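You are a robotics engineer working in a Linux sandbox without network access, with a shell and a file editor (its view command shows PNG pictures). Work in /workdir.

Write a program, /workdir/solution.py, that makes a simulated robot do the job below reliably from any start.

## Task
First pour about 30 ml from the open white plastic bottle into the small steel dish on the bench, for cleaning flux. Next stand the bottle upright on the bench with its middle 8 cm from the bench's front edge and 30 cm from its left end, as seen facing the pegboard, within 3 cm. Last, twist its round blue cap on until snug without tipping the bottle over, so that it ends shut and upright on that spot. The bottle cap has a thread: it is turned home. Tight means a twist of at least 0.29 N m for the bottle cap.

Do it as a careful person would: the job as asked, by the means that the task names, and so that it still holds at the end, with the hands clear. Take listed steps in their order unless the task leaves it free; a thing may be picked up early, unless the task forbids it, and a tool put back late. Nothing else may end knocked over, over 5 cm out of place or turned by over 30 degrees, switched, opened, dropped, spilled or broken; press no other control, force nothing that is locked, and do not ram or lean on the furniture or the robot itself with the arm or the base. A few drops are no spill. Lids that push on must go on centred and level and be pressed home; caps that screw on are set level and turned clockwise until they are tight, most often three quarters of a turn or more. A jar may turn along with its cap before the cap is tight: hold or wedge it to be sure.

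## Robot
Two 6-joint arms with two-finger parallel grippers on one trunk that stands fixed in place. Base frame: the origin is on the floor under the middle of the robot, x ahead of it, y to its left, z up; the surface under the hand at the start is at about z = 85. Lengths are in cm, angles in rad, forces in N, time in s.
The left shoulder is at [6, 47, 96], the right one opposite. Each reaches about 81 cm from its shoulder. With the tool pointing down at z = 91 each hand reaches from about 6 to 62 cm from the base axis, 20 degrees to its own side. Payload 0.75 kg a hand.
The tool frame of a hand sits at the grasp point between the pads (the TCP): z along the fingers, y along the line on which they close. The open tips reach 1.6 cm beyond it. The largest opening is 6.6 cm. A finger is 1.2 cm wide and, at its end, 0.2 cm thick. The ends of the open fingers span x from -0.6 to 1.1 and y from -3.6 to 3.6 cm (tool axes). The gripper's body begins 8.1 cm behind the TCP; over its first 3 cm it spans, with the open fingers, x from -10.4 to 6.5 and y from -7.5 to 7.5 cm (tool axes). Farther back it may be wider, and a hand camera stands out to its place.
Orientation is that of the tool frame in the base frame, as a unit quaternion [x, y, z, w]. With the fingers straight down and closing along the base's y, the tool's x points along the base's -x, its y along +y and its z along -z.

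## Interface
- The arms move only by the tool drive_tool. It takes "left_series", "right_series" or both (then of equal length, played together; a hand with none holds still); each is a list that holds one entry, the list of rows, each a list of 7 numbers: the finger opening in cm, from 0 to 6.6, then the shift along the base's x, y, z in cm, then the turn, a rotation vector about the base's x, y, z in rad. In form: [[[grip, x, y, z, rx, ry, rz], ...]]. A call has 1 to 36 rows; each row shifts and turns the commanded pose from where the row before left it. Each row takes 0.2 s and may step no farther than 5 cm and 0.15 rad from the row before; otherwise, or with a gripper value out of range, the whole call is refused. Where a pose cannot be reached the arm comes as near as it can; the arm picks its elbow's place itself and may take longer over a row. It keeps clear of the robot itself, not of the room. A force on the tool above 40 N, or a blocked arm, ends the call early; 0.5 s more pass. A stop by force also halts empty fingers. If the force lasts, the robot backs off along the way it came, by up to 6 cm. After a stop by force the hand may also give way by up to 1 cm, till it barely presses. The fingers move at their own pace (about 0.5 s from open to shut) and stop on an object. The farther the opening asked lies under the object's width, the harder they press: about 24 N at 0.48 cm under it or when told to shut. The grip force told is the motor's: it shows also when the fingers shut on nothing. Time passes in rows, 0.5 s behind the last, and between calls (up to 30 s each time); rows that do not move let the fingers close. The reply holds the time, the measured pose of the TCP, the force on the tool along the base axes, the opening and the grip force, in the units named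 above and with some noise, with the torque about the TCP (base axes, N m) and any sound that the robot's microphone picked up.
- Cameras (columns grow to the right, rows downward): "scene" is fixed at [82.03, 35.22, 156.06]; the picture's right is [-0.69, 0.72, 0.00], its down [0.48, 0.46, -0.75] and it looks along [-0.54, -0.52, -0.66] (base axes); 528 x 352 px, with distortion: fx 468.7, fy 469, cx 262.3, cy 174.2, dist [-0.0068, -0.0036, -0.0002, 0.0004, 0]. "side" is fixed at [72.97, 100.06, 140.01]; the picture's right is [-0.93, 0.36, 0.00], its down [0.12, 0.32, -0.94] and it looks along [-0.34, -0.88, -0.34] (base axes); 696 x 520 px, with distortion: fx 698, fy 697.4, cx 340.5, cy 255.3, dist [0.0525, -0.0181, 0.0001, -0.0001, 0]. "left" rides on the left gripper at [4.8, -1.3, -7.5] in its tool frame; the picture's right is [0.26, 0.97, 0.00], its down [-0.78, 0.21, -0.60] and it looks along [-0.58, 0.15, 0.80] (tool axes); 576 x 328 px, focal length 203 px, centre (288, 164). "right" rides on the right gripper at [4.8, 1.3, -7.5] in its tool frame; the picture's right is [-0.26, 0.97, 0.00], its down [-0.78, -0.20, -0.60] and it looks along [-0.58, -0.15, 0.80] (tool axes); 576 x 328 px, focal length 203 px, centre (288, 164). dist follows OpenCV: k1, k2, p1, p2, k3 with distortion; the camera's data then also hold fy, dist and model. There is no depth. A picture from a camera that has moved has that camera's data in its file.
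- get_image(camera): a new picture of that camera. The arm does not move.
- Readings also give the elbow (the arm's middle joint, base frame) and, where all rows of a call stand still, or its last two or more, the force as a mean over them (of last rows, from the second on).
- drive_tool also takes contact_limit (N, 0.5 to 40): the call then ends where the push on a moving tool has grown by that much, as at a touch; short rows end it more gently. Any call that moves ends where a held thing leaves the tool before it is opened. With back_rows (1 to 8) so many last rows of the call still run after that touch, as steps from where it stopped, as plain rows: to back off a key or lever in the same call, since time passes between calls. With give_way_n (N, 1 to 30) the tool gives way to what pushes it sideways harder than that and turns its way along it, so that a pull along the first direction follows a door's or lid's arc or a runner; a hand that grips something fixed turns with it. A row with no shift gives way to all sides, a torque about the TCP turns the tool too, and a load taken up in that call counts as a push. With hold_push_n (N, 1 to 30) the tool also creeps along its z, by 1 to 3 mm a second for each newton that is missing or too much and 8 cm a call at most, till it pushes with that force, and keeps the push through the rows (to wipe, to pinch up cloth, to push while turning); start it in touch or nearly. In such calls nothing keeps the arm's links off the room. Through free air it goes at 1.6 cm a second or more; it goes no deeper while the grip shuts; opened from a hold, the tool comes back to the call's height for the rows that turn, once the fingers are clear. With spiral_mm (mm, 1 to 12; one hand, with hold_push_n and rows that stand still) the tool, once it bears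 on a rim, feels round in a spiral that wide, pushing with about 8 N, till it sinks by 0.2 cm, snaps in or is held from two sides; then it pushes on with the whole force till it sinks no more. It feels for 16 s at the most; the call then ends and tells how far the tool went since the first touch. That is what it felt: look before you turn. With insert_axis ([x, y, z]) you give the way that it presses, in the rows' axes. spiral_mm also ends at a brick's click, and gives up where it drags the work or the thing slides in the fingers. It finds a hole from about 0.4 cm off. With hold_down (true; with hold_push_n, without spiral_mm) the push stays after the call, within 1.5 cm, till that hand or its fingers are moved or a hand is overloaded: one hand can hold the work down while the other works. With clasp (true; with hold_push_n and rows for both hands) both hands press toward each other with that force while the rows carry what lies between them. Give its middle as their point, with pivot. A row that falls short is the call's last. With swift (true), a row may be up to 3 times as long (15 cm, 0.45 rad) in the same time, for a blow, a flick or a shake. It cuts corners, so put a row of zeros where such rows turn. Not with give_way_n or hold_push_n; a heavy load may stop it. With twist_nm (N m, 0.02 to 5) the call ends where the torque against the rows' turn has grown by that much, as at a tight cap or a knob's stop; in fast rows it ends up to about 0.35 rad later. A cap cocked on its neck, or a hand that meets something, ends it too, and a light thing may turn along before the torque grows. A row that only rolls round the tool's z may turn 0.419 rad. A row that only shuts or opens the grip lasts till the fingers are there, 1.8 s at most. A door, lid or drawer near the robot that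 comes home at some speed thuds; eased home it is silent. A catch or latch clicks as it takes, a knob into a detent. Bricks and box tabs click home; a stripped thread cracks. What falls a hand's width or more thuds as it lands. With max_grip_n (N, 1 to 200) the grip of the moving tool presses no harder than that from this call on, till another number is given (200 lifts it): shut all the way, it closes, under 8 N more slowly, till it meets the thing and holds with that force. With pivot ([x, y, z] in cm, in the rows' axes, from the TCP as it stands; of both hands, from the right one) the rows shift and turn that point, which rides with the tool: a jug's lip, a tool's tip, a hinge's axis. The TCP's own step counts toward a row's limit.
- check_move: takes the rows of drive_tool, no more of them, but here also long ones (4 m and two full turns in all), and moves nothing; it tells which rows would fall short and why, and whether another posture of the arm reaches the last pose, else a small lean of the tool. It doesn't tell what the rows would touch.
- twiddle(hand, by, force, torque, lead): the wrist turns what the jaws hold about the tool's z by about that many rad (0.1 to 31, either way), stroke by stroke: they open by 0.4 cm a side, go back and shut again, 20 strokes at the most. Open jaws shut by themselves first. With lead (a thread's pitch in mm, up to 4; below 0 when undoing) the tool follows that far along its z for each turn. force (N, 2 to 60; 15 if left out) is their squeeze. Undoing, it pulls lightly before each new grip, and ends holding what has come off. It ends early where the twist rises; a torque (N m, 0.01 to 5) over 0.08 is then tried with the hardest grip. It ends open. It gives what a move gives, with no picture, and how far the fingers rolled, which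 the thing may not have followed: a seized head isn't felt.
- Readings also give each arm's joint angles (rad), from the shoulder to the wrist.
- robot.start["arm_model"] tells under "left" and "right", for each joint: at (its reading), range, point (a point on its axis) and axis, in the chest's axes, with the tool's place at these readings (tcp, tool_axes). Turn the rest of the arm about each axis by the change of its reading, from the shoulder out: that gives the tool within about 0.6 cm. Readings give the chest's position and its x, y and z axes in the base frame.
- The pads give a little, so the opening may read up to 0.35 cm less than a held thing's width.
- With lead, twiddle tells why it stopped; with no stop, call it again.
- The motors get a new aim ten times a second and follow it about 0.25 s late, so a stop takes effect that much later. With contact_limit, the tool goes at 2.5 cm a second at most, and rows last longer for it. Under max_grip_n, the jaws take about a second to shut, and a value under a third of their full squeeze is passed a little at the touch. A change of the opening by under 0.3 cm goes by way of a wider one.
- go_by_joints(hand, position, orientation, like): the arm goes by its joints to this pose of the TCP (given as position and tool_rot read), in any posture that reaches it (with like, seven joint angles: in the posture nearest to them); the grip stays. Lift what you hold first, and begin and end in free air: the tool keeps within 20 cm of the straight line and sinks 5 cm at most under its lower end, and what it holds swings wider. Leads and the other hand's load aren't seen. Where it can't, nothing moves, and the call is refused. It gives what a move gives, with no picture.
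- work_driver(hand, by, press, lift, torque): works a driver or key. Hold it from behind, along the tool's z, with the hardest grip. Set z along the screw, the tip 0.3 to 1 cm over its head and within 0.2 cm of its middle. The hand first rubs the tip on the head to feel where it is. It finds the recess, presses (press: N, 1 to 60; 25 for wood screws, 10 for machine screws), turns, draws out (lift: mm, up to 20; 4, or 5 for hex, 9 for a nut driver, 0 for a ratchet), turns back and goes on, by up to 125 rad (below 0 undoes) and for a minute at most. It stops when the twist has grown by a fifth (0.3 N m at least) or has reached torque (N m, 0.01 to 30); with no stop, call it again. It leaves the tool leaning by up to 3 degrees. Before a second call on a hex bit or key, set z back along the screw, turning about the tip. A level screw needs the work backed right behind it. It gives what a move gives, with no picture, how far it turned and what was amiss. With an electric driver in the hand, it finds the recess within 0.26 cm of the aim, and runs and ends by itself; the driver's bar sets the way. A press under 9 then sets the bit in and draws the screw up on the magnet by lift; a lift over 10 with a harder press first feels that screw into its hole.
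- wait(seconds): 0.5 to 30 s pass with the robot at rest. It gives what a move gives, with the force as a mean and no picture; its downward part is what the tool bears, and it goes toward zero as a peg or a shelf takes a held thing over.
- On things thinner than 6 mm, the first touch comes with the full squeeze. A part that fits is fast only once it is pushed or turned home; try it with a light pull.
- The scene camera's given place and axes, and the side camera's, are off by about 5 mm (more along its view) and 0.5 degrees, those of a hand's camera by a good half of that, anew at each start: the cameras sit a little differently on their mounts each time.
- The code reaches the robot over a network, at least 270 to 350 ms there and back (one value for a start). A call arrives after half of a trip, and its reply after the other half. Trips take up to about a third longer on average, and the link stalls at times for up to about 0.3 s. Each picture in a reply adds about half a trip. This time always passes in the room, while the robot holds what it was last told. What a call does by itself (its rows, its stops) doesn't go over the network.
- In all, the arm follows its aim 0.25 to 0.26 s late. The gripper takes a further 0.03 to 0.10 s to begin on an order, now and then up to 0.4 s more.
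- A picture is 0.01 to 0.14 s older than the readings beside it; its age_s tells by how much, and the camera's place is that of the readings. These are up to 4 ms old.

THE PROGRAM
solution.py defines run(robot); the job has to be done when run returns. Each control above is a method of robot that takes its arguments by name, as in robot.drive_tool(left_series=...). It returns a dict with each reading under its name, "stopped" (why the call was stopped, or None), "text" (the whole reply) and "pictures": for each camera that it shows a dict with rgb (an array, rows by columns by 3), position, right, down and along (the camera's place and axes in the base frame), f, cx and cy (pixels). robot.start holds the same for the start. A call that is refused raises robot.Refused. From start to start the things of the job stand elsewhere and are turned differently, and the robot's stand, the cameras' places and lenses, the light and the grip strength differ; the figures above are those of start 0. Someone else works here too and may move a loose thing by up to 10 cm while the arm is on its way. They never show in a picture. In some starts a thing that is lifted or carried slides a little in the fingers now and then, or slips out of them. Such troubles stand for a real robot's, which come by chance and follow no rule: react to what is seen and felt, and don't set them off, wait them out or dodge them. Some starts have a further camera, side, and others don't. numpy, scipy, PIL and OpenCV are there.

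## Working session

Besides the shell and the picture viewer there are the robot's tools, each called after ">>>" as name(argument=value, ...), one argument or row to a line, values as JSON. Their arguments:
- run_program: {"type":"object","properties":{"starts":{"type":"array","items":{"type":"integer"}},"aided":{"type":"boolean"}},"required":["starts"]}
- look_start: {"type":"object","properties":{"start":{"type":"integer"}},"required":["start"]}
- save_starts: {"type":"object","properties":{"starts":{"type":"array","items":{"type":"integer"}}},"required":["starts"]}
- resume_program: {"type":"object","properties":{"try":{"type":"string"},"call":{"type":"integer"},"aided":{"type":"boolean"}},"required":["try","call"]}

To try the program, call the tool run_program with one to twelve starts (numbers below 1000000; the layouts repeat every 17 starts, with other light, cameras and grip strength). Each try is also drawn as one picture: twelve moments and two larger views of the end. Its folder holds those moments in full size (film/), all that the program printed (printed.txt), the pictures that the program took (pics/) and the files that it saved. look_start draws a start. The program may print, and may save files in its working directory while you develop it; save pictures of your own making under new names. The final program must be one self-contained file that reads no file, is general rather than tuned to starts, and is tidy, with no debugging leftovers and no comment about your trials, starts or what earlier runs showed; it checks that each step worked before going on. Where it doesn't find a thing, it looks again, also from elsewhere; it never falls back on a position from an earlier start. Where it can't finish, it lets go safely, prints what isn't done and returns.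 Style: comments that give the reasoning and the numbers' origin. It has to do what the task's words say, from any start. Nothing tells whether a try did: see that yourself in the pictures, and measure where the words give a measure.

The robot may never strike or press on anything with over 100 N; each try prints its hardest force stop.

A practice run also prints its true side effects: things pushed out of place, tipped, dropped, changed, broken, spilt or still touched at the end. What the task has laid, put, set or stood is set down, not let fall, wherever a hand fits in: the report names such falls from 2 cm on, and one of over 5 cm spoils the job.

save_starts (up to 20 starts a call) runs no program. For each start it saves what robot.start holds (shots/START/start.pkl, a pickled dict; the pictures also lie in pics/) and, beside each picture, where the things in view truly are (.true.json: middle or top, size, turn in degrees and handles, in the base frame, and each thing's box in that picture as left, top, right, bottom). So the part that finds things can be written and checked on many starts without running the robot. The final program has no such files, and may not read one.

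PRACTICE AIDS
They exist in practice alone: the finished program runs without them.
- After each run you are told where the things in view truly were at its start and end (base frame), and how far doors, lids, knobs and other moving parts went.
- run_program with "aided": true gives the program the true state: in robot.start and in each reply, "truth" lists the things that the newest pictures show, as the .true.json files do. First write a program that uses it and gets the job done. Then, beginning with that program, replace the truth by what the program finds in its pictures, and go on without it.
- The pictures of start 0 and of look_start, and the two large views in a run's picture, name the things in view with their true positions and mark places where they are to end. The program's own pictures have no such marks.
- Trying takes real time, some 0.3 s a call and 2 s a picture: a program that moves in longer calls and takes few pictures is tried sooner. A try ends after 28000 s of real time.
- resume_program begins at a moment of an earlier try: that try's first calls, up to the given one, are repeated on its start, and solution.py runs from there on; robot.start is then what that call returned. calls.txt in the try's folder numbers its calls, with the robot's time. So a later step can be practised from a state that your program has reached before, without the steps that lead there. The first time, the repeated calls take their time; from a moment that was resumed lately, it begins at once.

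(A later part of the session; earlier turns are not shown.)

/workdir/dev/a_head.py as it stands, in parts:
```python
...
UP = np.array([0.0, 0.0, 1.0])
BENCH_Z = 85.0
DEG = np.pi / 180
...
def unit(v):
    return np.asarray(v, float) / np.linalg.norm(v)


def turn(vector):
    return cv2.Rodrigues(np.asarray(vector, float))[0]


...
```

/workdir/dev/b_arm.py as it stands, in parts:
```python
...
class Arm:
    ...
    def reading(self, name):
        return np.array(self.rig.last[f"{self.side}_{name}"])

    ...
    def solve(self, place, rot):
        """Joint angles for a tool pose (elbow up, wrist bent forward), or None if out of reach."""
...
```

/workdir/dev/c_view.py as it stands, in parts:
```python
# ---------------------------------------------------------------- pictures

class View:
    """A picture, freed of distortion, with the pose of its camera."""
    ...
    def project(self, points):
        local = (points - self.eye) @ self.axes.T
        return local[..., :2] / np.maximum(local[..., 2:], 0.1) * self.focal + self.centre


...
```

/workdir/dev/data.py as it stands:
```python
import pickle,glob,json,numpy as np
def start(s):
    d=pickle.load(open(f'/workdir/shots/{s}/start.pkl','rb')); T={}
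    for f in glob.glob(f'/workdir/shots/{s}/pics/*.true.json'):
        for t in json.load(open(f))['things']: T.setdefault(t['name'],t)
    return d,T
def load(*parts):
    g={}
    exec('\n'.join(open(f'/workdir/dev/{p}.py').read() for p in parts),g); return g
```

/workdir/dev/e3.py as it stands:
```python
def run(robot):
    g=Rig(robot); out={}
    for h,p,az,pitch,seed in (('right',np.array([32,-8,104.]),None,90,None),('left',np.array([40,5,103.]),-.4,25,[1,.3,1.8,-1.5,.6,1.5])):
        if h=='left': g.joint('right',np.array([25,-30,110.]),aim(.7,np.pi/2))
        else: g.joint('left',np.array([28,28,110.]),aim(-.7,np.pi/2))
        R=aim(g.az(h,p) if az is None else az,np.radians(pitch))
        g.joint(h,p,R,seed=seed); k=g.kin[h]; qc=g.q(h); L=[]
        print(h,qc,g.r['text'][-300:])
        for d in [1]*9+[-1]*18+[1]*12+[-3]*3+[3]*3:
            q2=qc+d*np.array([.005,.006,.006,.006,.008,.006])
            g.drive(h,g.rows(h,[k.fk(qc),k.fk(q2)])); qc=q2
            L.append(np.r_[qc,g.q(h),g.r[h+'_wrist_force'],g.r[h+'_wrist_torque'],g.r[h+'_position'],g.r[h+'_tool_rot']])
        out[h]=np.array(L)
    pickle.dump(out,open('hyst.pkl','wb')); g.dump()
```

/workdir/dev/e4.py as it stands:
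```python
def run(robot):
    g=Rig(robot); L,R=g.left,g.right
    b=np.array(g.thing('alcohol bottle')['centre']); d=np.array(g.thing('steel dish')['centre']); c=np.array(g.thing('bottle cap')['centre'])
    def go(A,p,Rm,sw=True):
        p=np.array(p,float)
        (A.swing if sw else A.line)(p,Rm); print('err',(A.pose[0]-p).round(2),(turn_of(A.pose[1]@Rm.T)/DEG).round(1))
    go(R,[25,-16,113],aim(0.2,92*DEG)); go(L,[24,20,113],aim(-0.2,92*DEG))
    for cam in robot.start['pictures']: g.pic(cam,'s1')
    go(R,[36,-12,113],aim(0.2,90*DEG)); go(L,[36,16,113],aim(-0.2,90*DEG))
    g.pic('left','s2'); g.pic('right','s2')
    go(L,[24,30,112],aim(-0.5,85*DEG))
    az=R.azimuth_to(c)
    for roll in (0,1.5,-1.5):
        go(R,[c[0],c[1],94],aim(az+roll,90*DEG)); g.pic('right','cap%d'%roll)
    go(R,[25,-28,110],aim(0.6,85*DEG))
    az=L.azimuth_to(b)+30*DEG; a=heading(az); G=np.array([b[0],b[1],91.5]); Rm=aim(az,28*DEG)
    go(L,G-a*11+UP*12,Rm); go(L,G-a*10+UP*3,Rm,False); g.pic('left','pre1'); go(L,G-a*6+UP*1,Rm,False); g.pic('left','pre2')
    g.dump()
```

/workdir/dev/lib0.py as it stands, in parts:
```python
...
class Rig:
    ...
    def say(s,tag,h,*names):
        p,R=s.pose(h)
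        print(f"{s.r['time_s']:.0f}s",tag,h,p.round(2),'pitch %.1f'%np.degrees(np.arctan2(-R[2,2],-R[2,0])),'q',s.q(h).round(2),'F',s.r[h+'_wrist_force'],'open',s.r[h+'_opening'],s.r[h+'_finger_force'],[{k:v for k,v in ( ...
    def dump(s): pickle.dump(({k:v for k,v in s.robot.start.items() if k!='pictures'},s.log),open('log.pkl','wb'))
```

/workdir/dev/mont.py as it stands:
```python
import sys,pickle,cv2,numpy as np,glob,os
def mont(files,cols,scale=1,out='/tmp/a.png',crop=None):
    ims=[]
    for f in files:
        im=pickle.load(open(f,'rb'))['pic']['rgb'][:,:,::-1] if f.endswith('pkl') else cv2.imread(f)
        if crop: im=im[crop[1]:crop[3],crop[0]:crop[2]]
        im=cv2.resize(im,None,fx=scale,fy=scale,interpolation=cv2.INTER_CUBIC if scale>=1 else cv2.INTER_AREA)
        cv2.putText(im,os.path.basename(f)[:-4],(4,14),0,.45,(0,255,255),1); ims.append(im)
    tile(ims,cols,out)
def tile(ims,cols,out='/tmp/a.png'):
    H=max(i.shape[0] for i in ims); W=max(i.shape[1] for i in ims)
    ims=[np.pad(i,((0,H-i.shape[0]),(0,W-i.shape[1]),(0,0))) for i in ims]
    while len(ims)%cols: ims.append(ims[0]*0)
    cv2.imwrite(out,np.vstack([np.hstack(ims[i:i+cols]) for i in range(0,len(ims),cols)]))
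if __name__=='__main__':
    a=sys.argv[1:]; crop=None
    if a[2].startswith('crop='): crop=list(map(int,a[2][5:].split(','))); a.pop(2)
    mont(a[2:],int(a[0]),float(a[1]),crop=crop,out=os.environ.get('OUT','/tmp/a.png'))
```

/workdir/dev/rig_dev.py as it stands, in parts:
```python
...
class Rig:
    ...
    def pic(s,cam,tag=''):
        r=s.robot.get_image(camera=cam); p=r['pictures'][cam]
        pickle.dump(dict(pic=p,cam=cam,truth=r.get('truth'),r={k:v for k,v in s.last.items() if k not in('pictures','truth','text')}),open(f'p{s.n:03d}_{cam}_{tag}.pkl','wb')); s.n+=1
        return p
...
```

View /tmp/a.png

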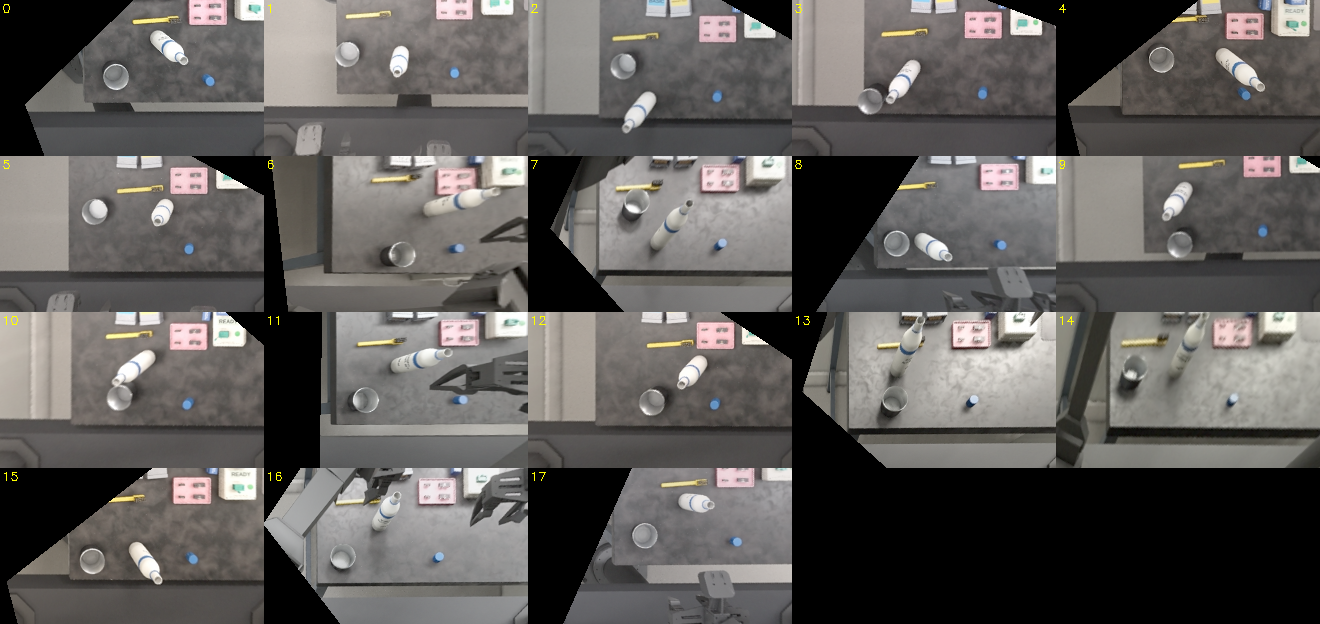

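```bash
cd /workdir && cat > /tmp/t.py <<'EOF'
import sys; sys.path.insert(0,'/workdir/dev')
from data import *; from mont import tile
globals().update(load('a_head','c_view'))
ims=[]
for cam in ('scene','side'):
  for s in range(17,35):
    d,T=start(s); v=View(d['pictures'][cam]); c=np.array(T['steel dish']['centre'])
    u=v.project(c); k=v.focal[0]/np.linalg.norm(c-v.eye)*6.5
    g=np.stack(np.meshgrid(np.linspace(-k,k,130),np.linspace(-k,k,130)),-1)+u
    im=cv2.remap(v.rgb,g.astype(np.float32),None,cv2.INTER_CUBIC).clip(0,255).astype(np.uint8)[:,:,::-1].copy(); cv2.putText(im,str(s),(2,12),0,.4,(0,255,255)); ims.append(im)
tile(ims,9,'/tmp/b.png')
EOF
python3 /tmp/t.py; ls runs/004_start0/*.pkl | xargs -n1 basename | tr '\n' ' '; python3 dev/mont.py 3 2.2 crop=190,40,400,220 runs/004_start0/p*right_{45,80,85}.pkl; python3 -c "
import cv2,sys; sys.path.insert(0,'dev'); from mont import tile
tile([cv2.imread('/tmp/b.png'),cv2.imread('/tmp/a.png')],1)"
```

```text
p000_left_hi.pkl p001_left_pre.pkl p002_side_pre.pkl p003_left_pre2.pkl p004_left_at.pkl p005_left_shut.pkl p006_side_shut.pkl p007_left_lift.pkl p008_right_45.pkl p009_left_45.pkl p010_side_45.pkl p011_right_50.pkl p012_left_50.pkl p013_side_50.pkl p014_right_55.pkl p015_right_60.pkl p016_left_60.pkl p017_side_60.pkl p018_right_65.pkl p019_right_70.pkl p020_left_70.pkl p021_side_70.pkl p022_right_75.pkl p023_right_80.pkl p024_left_80.pkl p025_side_80.pkl p026_right_85.pkl p027_right_90.pkl p028_left_90.pkl p029_side_90.pkl p030_right_95.pkl p031_right_100.pkl p032_left_100.pkl p033_side_100.pkl p034_right_end.pkl p035_scene_end.pkl 
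```

View /tmp/a.png

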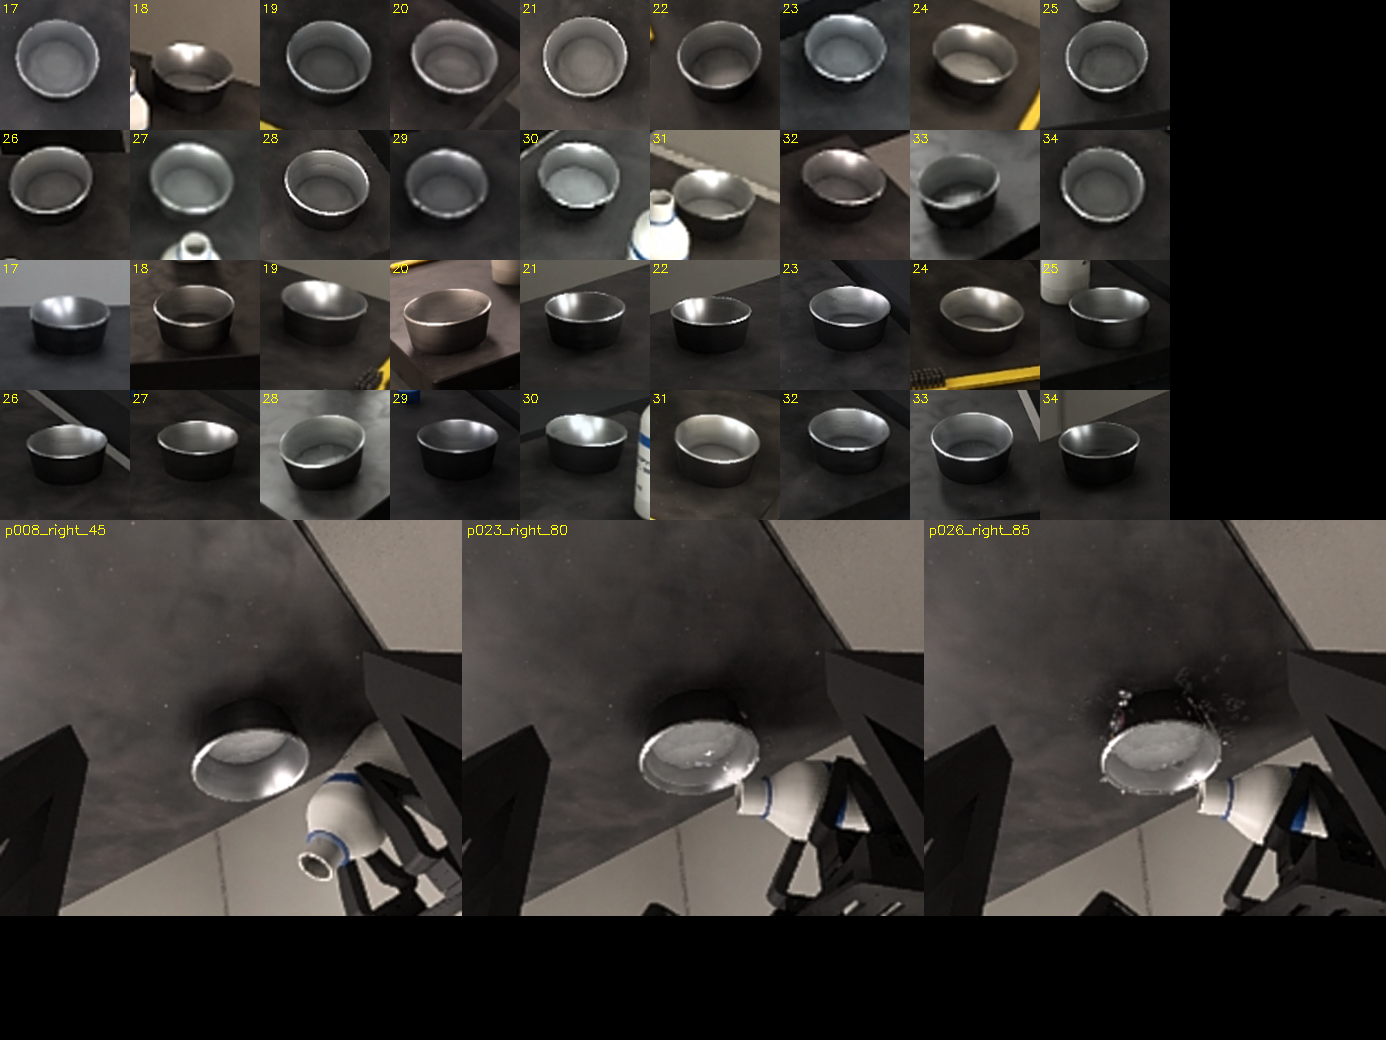

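```bash
cd /workdir && cat > dev/c_view.py <<'EOF'
# ---------------------------------------------------------------- pictures

GREY, BLUE, LEVEL = range(3)       # a picture's planes: brightness, blueness, brightness round about


class View:
    """A picture, freed of distortion and colour cast, with the pose of its camera."""

    def __init__(self, picture, hand=None):
        self.focal = np.array([picture["f"], picture.get("fy", picture["f"])])
        self.centre = np.array([picture["cx"], picture["cy"]]) - 0.5
        self.eye = np.array(picture["position"], float)
        self.axes = Rotation.from_matrix([picture[name] for name in ("right", "down", "along")]).as_matrix()
        self.hand = hand           # for a hand's camera: TCP, tool axes and opening
        rgb = np.asarray(picture["rgb"], np.float32)
        if "dist" in picture:
            lens = np.array([[self.focal[0], 0, self.centre[0]], [0, self.focal[1], self.centre[1]], [0, 0, 1]])
            rgb = cv2.undistort(rgb, lens, np.array(picture["dist"], float))
        grey = rgb.mean(axis=2)
        lit = (grey > 25) & (grey < 230)
        if lit.any():              # most of the room is grey, so the median colour is the cast
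            rgb = rgb / np.median(rgb[lit] / grey[lit, None], axis=0)
        # The 15 keeps the grain of dark places from counting as contrast.
        self.planes = np.dstack([grey, rgb[..., 2] - rgb[..., 0], cv2.GaussianBlur(grey, (0, 0), 3) + 15])

    def project(self, points):
        local = (points - self.eye) @ self.axes.T
        return local[..., :2] / np.maximum(local[..., 2:], 0.1) * self.focal + self.centre

    def rays(self, pixels):
        flat = (pixels - self.centre) / self.focal
        rays = np.concatenate([flat, np.ones_like(flat[..., :1])], axis=-1) @ self.axes
        return rays / np.linalg.norm(rays, axis=-1, keepdims=True)

    def sees(self, points):
        """Which points lie in the picture, and not behind one of this hand's fingers."""
        pixels = self.project(points)
        seen = np.all((pixels > 2) & (pixels < np.array(self.planes.shape[1::-1]) - 3), axis=-1)
        if self.hand:
            place, rot, opening = self.hand
            eye, points = (self.eye - place) @ rot, (points - place) @ rot
            # Where the line of sight leaves the gap between the fingers, it may run into one.
            # The tips end at z = 1.6 and x = 1.1; behind them a finger widens by about 0.3 cm a cm.
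            share = (np.sign(points[..., 1]) * (opening / 2 - 0.1) - eye[1]) / (points[..., 1] - eye[1] + 1e-9)
            x, z = (eye[k] + share * (points[..., k] - eye[k]) for k in (0, 2))
            seen &= ~((share > 0) & (share < 0.97) & (z < 1.9) & (x < 1.6 - 0.3 * z))
        return seen


def sample(image, pixels):
    """The image's values at these pixels (any shape, column and row last)."""
    flat = np.asarray(pixels, np.float32).reshape(-1, 2)
    padded = np.resize(flat, (len(flat) // 1024 + 1, 1024, 2))     # remap takes no long strips
    values = cv2.remap(image, padded, None, cv2.INTER_LINEAR, borderMode=cv2.BORDER_REPLICATE)
    return values.reshape(-1, *image.shape[2:])[:len(flat)].reshape(pixels.shape[:-1] + image.shape[2:])
EOF
cat > dev/d_shape.py <<'EOF'
# ---------------------------------------------------------------- round things

# How an edge shows: the plane, weights for three samples across it, whether its sign is free,
# and the contrast (as a share of the brightness round about) from which it counts in full.
Look = namedtuple("Look", "plane taps free contrast")
CONTOUR = Look(GREY, (1, 0, -1), True, 0.2)
BLUE_ENDS = Look(BLUE, (1, 0, -1), False, 0.3)
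BLUE_BEGINS = Look(BLUE, (-1, 0, 1), False, 0.3)
BLUE_LINE = Look(BLUE, (-0.5, 1, -0.5), False, 0.15)
BRIGHT_LINE = Look(GREY, (-0.5, 1, -0.5), False, 0.25)

Seen = namedtuple("Seen", "foot axis match")    # a thing's pose, and the share of its edges that are there


def dot(a, b):
    return np.einsum("...k,...k", a, b)


class Shape:
    """A body of revolution, as the edges that it shows: its contour, and circles marked on it.

    The profile lists (radius, height) from the foot up. A circle is (radius, height, look, facing);
    it shows where a surface with the normal `facing` would, or all round if that is None.
    """

    def __init__(self, name, profile, contour, circles, spacing):
        self.name = name
        corners = np.array([(0, 0), *profile, (0, profile[-1][1])], float)
        self.radius, self.height = corners.max(axis=0)
        normals = [unit((b[1] - a[1], a[0] - b[0])) for a, b in zip(corners, corners[1:])]
        edges = []                 # place, angle, side, two faces' normals, way across, look, group

        def round_about(radius):
            count = max(12, int(2 * np.pi * radius / spacing))
            return (np.arange(count) + 0.5) * 2 * np.pi / count

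        if contour:
            for corner, below, above in zip(corners[1:], normals, normals[1:]):
                if below[0] * above[1] - below[1] * above[0] > 0:
                    # A convex corner is on the contour where just one of its two faces is seen.
                    edges += [(corner, angle, 0, below, above, below + above, contour, 0)
                              for angle in round_about(corner[0])]
            for a, b, normal in zip(corners[1:], corners[2:], normals[1:-1]):
                count = int(np.linalg.norm(b - a) / spacing) + 1
                edges += [(a + (b - a) * (k + 0.5) / count, 0, side, normal, normal, normal, contour, 0)
                          for k in range(count) for side in (-1, 1)]
        for radius, height, look, facing in circles:
            normal = unit(facing) if facing else np.zeros(2)
            edges += [((radius, height), angle, 0, normal, -normal, (0, 1), look, 1) for angle in round_about(radius)]
        place, self.angle, self.side, self.face, self.other, self.across, looks, self.group = zip(*edges)
        self.r, self.z = np.array(place).T
        self.angle, self.side, self.face, self.other, self.across, self.group = map(
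            np.array, (self.angle, self.side, self.face, self.other, self.across, self.group))
        self.plane, self.taps, self.free, self.contrast = map(np.array, zip(*looks))

    def edges(self, view, feet, axis):
        """For each foot: which edge points may show, those points, their normals in the picture,
        how many pixels along that normal a shift of 1 cm moves them, and whether they are seen."""
        sight = view.eye - feet
        rise = (sight @ axis)[:, None]
        near = sight - rise * axis
        distance = np.linalg.norm(near, axis=1, keepdims=True) + 1e-9
        near = (near / distance)[:, None]
        beside = np.cross(axis, near)
        grazing = (self.r - self.face[:, 1] / (self.face[:, 0] + 1e-9) * (rise - self.z)) / distance
        angle = np.where(self.side, self.side * np.arccos(np.clip(grazing, -1, 1)), self.angle)
        out, up = distance * np.cos(angle) - self.r, rise - self.z
        facing, other = ((n[:, 0] * out + n[:, 1] * up) / np.hypot(out, up) for n in (self.face, self.other))
        shown = np.where(self.side, abs(grazing) < 1,
                         np.where(self.group, (facing > 0.25) | ~self.face.any(axis=1), facing * other < 0))
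        used = np.flatnonzero(shown.any(axis=0))
        cos, sin = np.cos(angle[:, used, None]), np.sin(angle[:, used, None])
        radial = cos * near + sin * beside
        points = feet[:, None] + self.r[used, None] * radial + self.z[used, None] * axis
        tangent = np.where(self.side[used, None], self.face[used, :1] * axis - self.face[used, 1:] * radial,
                           cos * beside - sin * near)
        off = np.cross(points - view.eye, tangent)
        off *= np.sign(dot(off, self.across[used, :1] * radial + self.across[used, 1:] * axis) + 1e-9)[..., None]
        normals = off @ view.axes[:2].T
        size = np.linalg.norm(normals, axis=-1, keepdims=True) + 1e-9
        depth = np.maximum((points - view.eye) @ view.axes[2], 0.1)[..., None]
        return used, points, normals / size, off * view.focal[0] / (size * depth), shown[:, used] & view.sees(points)

    def strength(self, used, values, level):
        """How clearly each edge shows, from the planes' values at its three taps (last two axes)."""
        values = np.where(self.plane[used, None] == BLUE, values[..., BLUE], values[..., GREY])
        response = dot(values, self.taps[used]) / (level * self.contrast[used])
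        return np.where(self.free[used], abs(response), response)

    def match(self, used, found, shown):
        """Contour and circles must both be there; a few edge points seen prove little."""
        shares = [np.sum(found * shown * (self.group[used] == group), axis=-1)
                  / (np.sum(shown * (self.group[used] == group), axis=-1) + 3) for group in np.unique(self.group)]
        return np.prod(np.maximum(shares, 0), axis=0) ** (1 / len(shares))

    def fit(self, view, foot, axis, shift=1.0, lean=4 * DEG, reach=0.5):
        """Pull a guess onto the picture's edges, looking up to `reach` cm for them.

        `shift` (cm, or one value for each base axis) and `lean` tell how far the guess may be off.
        """
        middle = foot + axis * self.height / 2
        scale = view.focal[0] / max((middle - view.eye) @ view.axes[2], 1)
        trust = np.diag(np.r_[np.ones(3) / shift, np.ones(3) / lean] ** 2)
        moved, match = np.zeros(6), 0.0
        for window in np.geomspace(max(2.5, reach * scale), 1.5, 8).tolist() + [1.5, 1.5]:
            used, points, normals, gain, shown = self.edges(view, foot[None], axis)
            points, normals, gain, shown = points[0], normals[0], gain[0], shown[0]
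            if shown.sum() < 6:
                return Seen(foot, axis, 0.0)
            pixels = view.project(points)
            offsets = np.arange(-int(2 * window) - 1, int(2 * window) + 2) / 2
            taps = offsets[:, None, None, None] + np.array([[-1.5], [0], [1.5]])
            strength = self.strength(used, sample(view.planes, pixels[:, None] + taps * normals[:, None]),
                                     sample(view.planes, pixels)[:, LEVEL])
            before, here, after = strength[:-2], strength[1:-1], strength[2:]
            # Of the peaks along each normal, a clear one near the guess wins.
            merit = np.where((here >= before) & (here > after), np.tanh(here), 0)
            best = np.argmax(merit / (1 + (offsets[1:-1, None] / window) ** 2), axis=0), np.arange(len(used))
            bend = np.minimum(before + after - 2 * here, -1e-6)[best]
            gap = offsets[1:-1][best[0]] + np.clip((before - after)[best] / (4 * bend), -0.25, 0.25)
            clear = np.clip(merit[best], 0, 1) * shown
            slopes = np.hstack([gain, np.cross(points - middle, gain)])
            step = np.zeros(6)
            for _ in range(4):     # edges that disagree with the rest lose their say
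                weight = clear / (1 + ((gap - slopes @ step) / (0.4 * window)) ** 2) ** 2 / max(1, window / 3) ** 2
                step = np.linalg.solve(slopes.T * weight @ slopes + trust, slopes.T * weight @ gap - trust @ moved)
            moved += step
            middle, axis = middle + step[:3], turn(step[3:]) @ axis
            foot = middle - axis * self.height / 2
            match = self.match(used, clear / (1 + (gap - slopes @ step) ** 4), shown)
        return Seen(foot, axis, float(match))

    def search(self, view, around, within, most=5):
        """The likeliest places, best first, where this thing stands on the bench near `around`."""
        middle = np.array([around[0], around[1], BENCH_Z + self.height / 2])
        # Guesses lie a third of a cm apart across the view, and 7 % apart along it.
        pixel = max(1.0, 0.17 * view.focal[0] / np.linalg.norm(middle - view.eye))
        height, width = view.planes.shape[:2]
        rays = view.rays(np.mgrid[0:width:2 * pixel, 0:height:2 * pixel].reshape(2, -1).T)
        # A hand's camera truly sits up to 1.5 cm and 0.1 rad from its reading.
        shift, lean = (1.5, 0.1) if view.hand else (0.3, 0.003)
        feet = []
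        for distance in 6 * 1.07 ** np.arange(56):
            off = view.eye + rays * distance - middle
            slack = shift + distance * (0.035 * abs(rays[:, 2]) + lean * np.hypot(rays[:, 0], rays[:, 1]))
            feet.append(off[(abs(off[:, 2]) < slack) & (np.hypot(off[:, 0], off[:, 1]) < within)])
        feet = np.concatenate(feet) + middle - UP * self.height / 2
        if not len(feet):
            return []
        soft = cv2.GaussianBlur(view.planes, (0, 0), 0.7 * pixel)
        scores = []
        for some in np.array_split(feet, len(feet) // 2000 + 1):
            used, points, normals, _, shown = self.edges(view, some, UP)
            taps = view.project(points)[:, :, None] + np.array([[-2], [0], [2]]) * pixel * normals[:, :, None]
            values = sample(soft, taps)
            scores.append(self.match(used, np.tanh(self.strength(used, values, values[..., 1, LEVEL])), shown))
        scores, finds = np.concatenate(scores), []
        rays = (feet - view.eye) / np.linalg.norm(feet - view.eye, axis=1, keepdims=True)
        while len(finds) < most and scores.max() > 0.6 * max([0.2] + [find.match for find in finds]):
            best = np.argmax(scores)
            foot = feet[best]
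            if not view.hand:      # a fixed camera is good enough to put the guess on the bench
                foot = foot + (foot - view.eye) * (BENCH_Z - foot[2]) / (foot[2] - view.eye[2])
            finds.append(self.fit(view, foot, UP, np.array([3, 3, shift]), lean))
            scores[np.linalg.norm(rays - rays[best], axis=1) < 5 * pixel / view.focal[0]] = 0
        return sorted(finds, key=lambda find: -find.match)


# The things' sizes (cm), measured in close pictures.
BOTTLE = Shape("bottle", [(2.45, 0), (2.6, 0.3), (2.6, 8.7), (2.35, 9.3), (1.35, 10.8), (1.13, 11.1), (1.13, 12.8)],
               CONTOUR, [(2.6, 6.75, BLUE_BEGINS, (1, 0)), (2.6, 7.7, BLUE_ENDS, (1, 0)),
                         (1.37, 11.0, BLUE_LINE, (1, 0.3))], 0.5)
CAP = Shape("cap", [(1.4, 0), (1.4, 1.6)], BLUE_ENDS, [], 0.25)
DISH = Shape("dish", [(3.35, 0), (4.0, 3.3)], None, [(3.85, 3.27, BRIGHT_LINE, None)], 0.5)
EOF
sed -i 's/^import cv2$/from collections import namedtuple\n\nimport cv2/' dev/a_head.py
cat >> dev/data.py <<'EOF'
import cv2
from scipy.spatial.transform import Rotation
def hand_of(r,side):
    return (np.array(r[side+'_position']),Rotation.from_quat(r[side+'_tool_rot']).as_matrix(),r[side+'_opening']) if side in('left','right') else None
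def overlay(pic,v,items,box=None,scale=3,pad=14):
    rgb=np.asarray(pic['rgb'])
    if 'dist' in pic: rgb=cv2.undistort(rgb,np.array([[v.focal[0],0,v.centre[0]],[0,v.focal[1],v.centre[1]],[0,0,1]]),np.array(pic['dist'],float))
    P=[]
    for sh,s in items:
        used,pts,_,_,shown=sh.edges(v,s.foot[None],s.axis); P.append(v.project(pts[0][shown[0]]))
    P=np.concatenate(P) if P else np.zeros((0,2))
    if box is None:
        box=(0,0,rgb.shape[1],rgb.shape[0]) if not len(P) else (max(0,int(P[:,0].min())-pad),max(0,int(P[:,1].min())-pad),int(P[:,0].max())+pad,int(P[:,1].max())+pad)
    im=rgb[box[1]:box[3],box[0]:box[2],::-1]
    if scale>20: scale=scale/max(im.shape[:2])
    im=cv2.resize(im,None,fx=scale,fy=scale,interpolation=cv2.INTER_CUBIC)
    for p in P:
        q=((p-box[:2]+.5)*scale-.5)*16; cv2.circle(im,(int(q[0]),int(q[1])),14,(0,0,255),-1,cv2.LINE_AA,4)
    return im
EOF
cat > /tmp/t.py <<'EOF'
import sys,time; sys.path.insert(0,'/workdir/dev')
from data import *; from mont import tile
globals().update(load('a_head','c_view','d_shape'))
t0=time.time()
for s in map(int,sys.argv[1:]):
    d,T=start(s); out=f'{s:2d}'
    for cam in ('scene','side'):
        v=View(d['pictures'][cam]); out+=' | '
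        for sh,n in((BOTTLE,'alcohol bottle'),(DISH,'steel dish'),(CAP,'bottle cap')):
            F=sh.search(v,(38,0),36); c=np.array(T[n]['centre'][:2])
            ok=[f for f in F if np.linalg.norm(f.foot[:2]-c)<4]; bad=[f.match for f in F if np.linalg.norm(f.foot[:2]-c)>=4]
            out+=' %s %.2f/%.2f (%.1f)'%(sh.name[0],ok[0].match if ok else 0,max(bad+[0]),np.linalg.norm(ok[0].foot[:2]-c) if ok else 9.9)
    print(out,'%.0f'%(time.time()-t0))
EOF
python3 /tmp/t.py $(seq 0 17)
```

```text
 0 |  b 0.75/0.00 (0.8) d 0.91/0.00 (0.8) c 0.93/0.47 (1.2) |  b 0.78/0.00 (0.7) d 0.85/0.00 (0.7) c 0.92/0.61 (0.8) 6
 1 |  b 0.45/0.23 (1.3) d 0.67/0.00 (1.6) c 0.91/0.69 (1.4) |  b 0.76/0.00 (0.3) d 0.43/0.00 (0.1) c 0.92/0.35 (0.4) 13
 2 |  b 0.61/0.00 (1.3) d 0.75/0.00 (1.3) c 0.93/0.68 (1.5) |  b 0.78/0.00 (0.9) d 0.48/0.00 (0.3) c 0.93/0.41 (0.8) 19
 3 |  b 0.61/0.00 (0.5) d 0.71/0.00 (0.6) c 0.92/0.41 (0.6) |  b 0.64/0.12 (1.3) d 0.49/0.00 (1.1) c 0.93/0.61 (1.2) 26
 4 |  b 0.72/0.00 (1.0) d 0.92/0.00 (1.0) c 0.93/0.55 (1.2) |  b 0.60/0.28 (1.2) d 0.86/0.00 (0.6) c 0.70/0.41 (1.0) 34
 5 |  b 0.44/0.30 (0.3) d 0.77/0.00 (0.3) c 0.93/0.39 (0.3) |  b 0.49/0.37 (0.8) d 0.68/0.00 (0.6) c 0.65/0.32 (0.7) 41
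 6 |  b 0.51/0.31 (0.7) d 0.84/0.00 (0.9) c 0.81/0.55 (0.9) |  b 0.69/0.26 (1.2) d 0.73/0.00 (0.6) c 0.92/0.54 (1.8) 46
 7 |  b 0.57/0.27 (0.4) d 0.61/0.32 (0.5) c 0.66/0.46 (0.2) |  b 0.70/0.00 (0.6) d 0.50/0.28 (1.3) c 0.82/0.35 (0.5) 52
 8 |  b 0.64/0.00 (0.9) d 0.89/0.00 (0.8) c 0.90/0.49 (1.1) |  b 0.75/0.00 (0.5) d 0.31/0.24 (0.8) c 0.89/0.36 (0.4) 60
 9 |  b 0.46/0.22 (0.7) d 0.76/0.00 (1.2) c 0.91/0.42 (1.2) |  b 0.65/0.23 (1.0) d 0.80/0.00 (1.1) c 0.59/0.31 (0.7) 66
10 |  b 0.55/0.20 (0.2) d 0.72/0.00 (0.6) c 0.93/0.42 (0.2) |  b 0.67/0.30 (2.3) d 0.78/0.00 (0.8) c 0.90/0.53 (2.2) 73
11 |  b 0.66/0.00 (1.3) d 0.84/0.00 (1.1) c 0.81/0.38 (1.4) |  b 0.76/0.00 (1.1) d 0.82/0.00 (1.1) c 0.00/0.57 (9.9) 81
12 |  b 0.46/0.21 (0.6) d 0.87/0.00 (0.7) c 0.93/0.44 (0.6) |  b 0.68/0.28 (0.4) d 0.64/0.00 (0.9) c 0.88/0.38 (0.1) 86
13 |  b 0.57/0.30 (0.8) d 0.74/0.00 (1.0) c 0.53/0.43 (1.2) |  b 0.75/0.00 (0.3) d 0.00/0.26 (9.9) c 0.85/0.34 (0.4) 93
14 |  b 0.00/0.35 (9.9) d 0.69/0.60 (0.1) c 0.39/0.66 (0.5) |  b 0.78/0.00 (0.5) d 0.67/0.00 (0.2) c 0.94/0.55 (0.5) 99
15 |  b 0.61/0.30 (0.8) d 0.88/0.00 (0.8) c 0.94/0.56 (0.7) |  b 0.77/0.00 (0.3) d 0.77/0.00 (0.5) c 0.89/0.40 (0.3) 108
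16 |  b 0.60/0.22 (0.6) d 0.64/0.00 (0.6) c 0.76/0.32 (0.7) |  b 0.75/0.00 (0.9) d 0.87/0.00 (0.6) c 0.90/0.56 (1.0) 116
17 |  b 0.59/0.00 (0.9) d 0.89/0.00 (0.8) c 0.90/0.00 (1.0) |  b 0.72/0.00 (0.7) d 0.54/0.00 (0.6) c 0.83/0.53 (0.5) 124
```

```bash
cd /workdir && cat > /tmp/t.py <<'EOF'
import sys,time; sys.path.insert(0,'/workdir/dev')
from data import *; from mont import tile
globals().update(load('a_head','c_view','d_shape'))
ims=[]
for s,cam,sh,n in [(14,'scene',BOTTLE,'alcohol bottle'),(14,'scene',CAP,'bottle cap'),(14,'scene',DISH,'steel dish'),(13,'scene',CAP,'bottle cap'),(13,'side',DISH,'steel dish'),(11,'side',CAP,'bottle cap'),(1,'scene',BOTTLE,'alcohol bottle'),(5,'side',BOTTLE,'alcohol bottle'),(1,'scene',CAP,'bottle cap'),(8,'side',DISH,'steel dish'),(5,'scene',BOTTLE,'alcohol bottle'),(2,'scene',CAP,'bottle cap')]:
    d,T=start(s); p=d['pictures'][cam]; v=View(p); c=np.array(T[n]['centre']); c[2]=85
    F=sh.search(v,(38,0),36); f=sh.fit(v,c,UP,np.array([3,3,.3]),.003,1.0)
    bad=[x for x in F if np.linalg.norm(x.foot[:2]-c[:2])>=4]
    for x,tag in [(f,'true')]+[(b,'bad') for b in bad[:1]]:
        im=overlay(p,v,[(sh,x)],scale=220); cv2.putText(im,'%d %s %s %.2f'%(s,cam,tag,x.match),(2,12),0,.45,(0,255,255)); ims.append(im)
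tile(ims,6)
EOF
python3 /tmp/t.py
```

```text
(no output)
```

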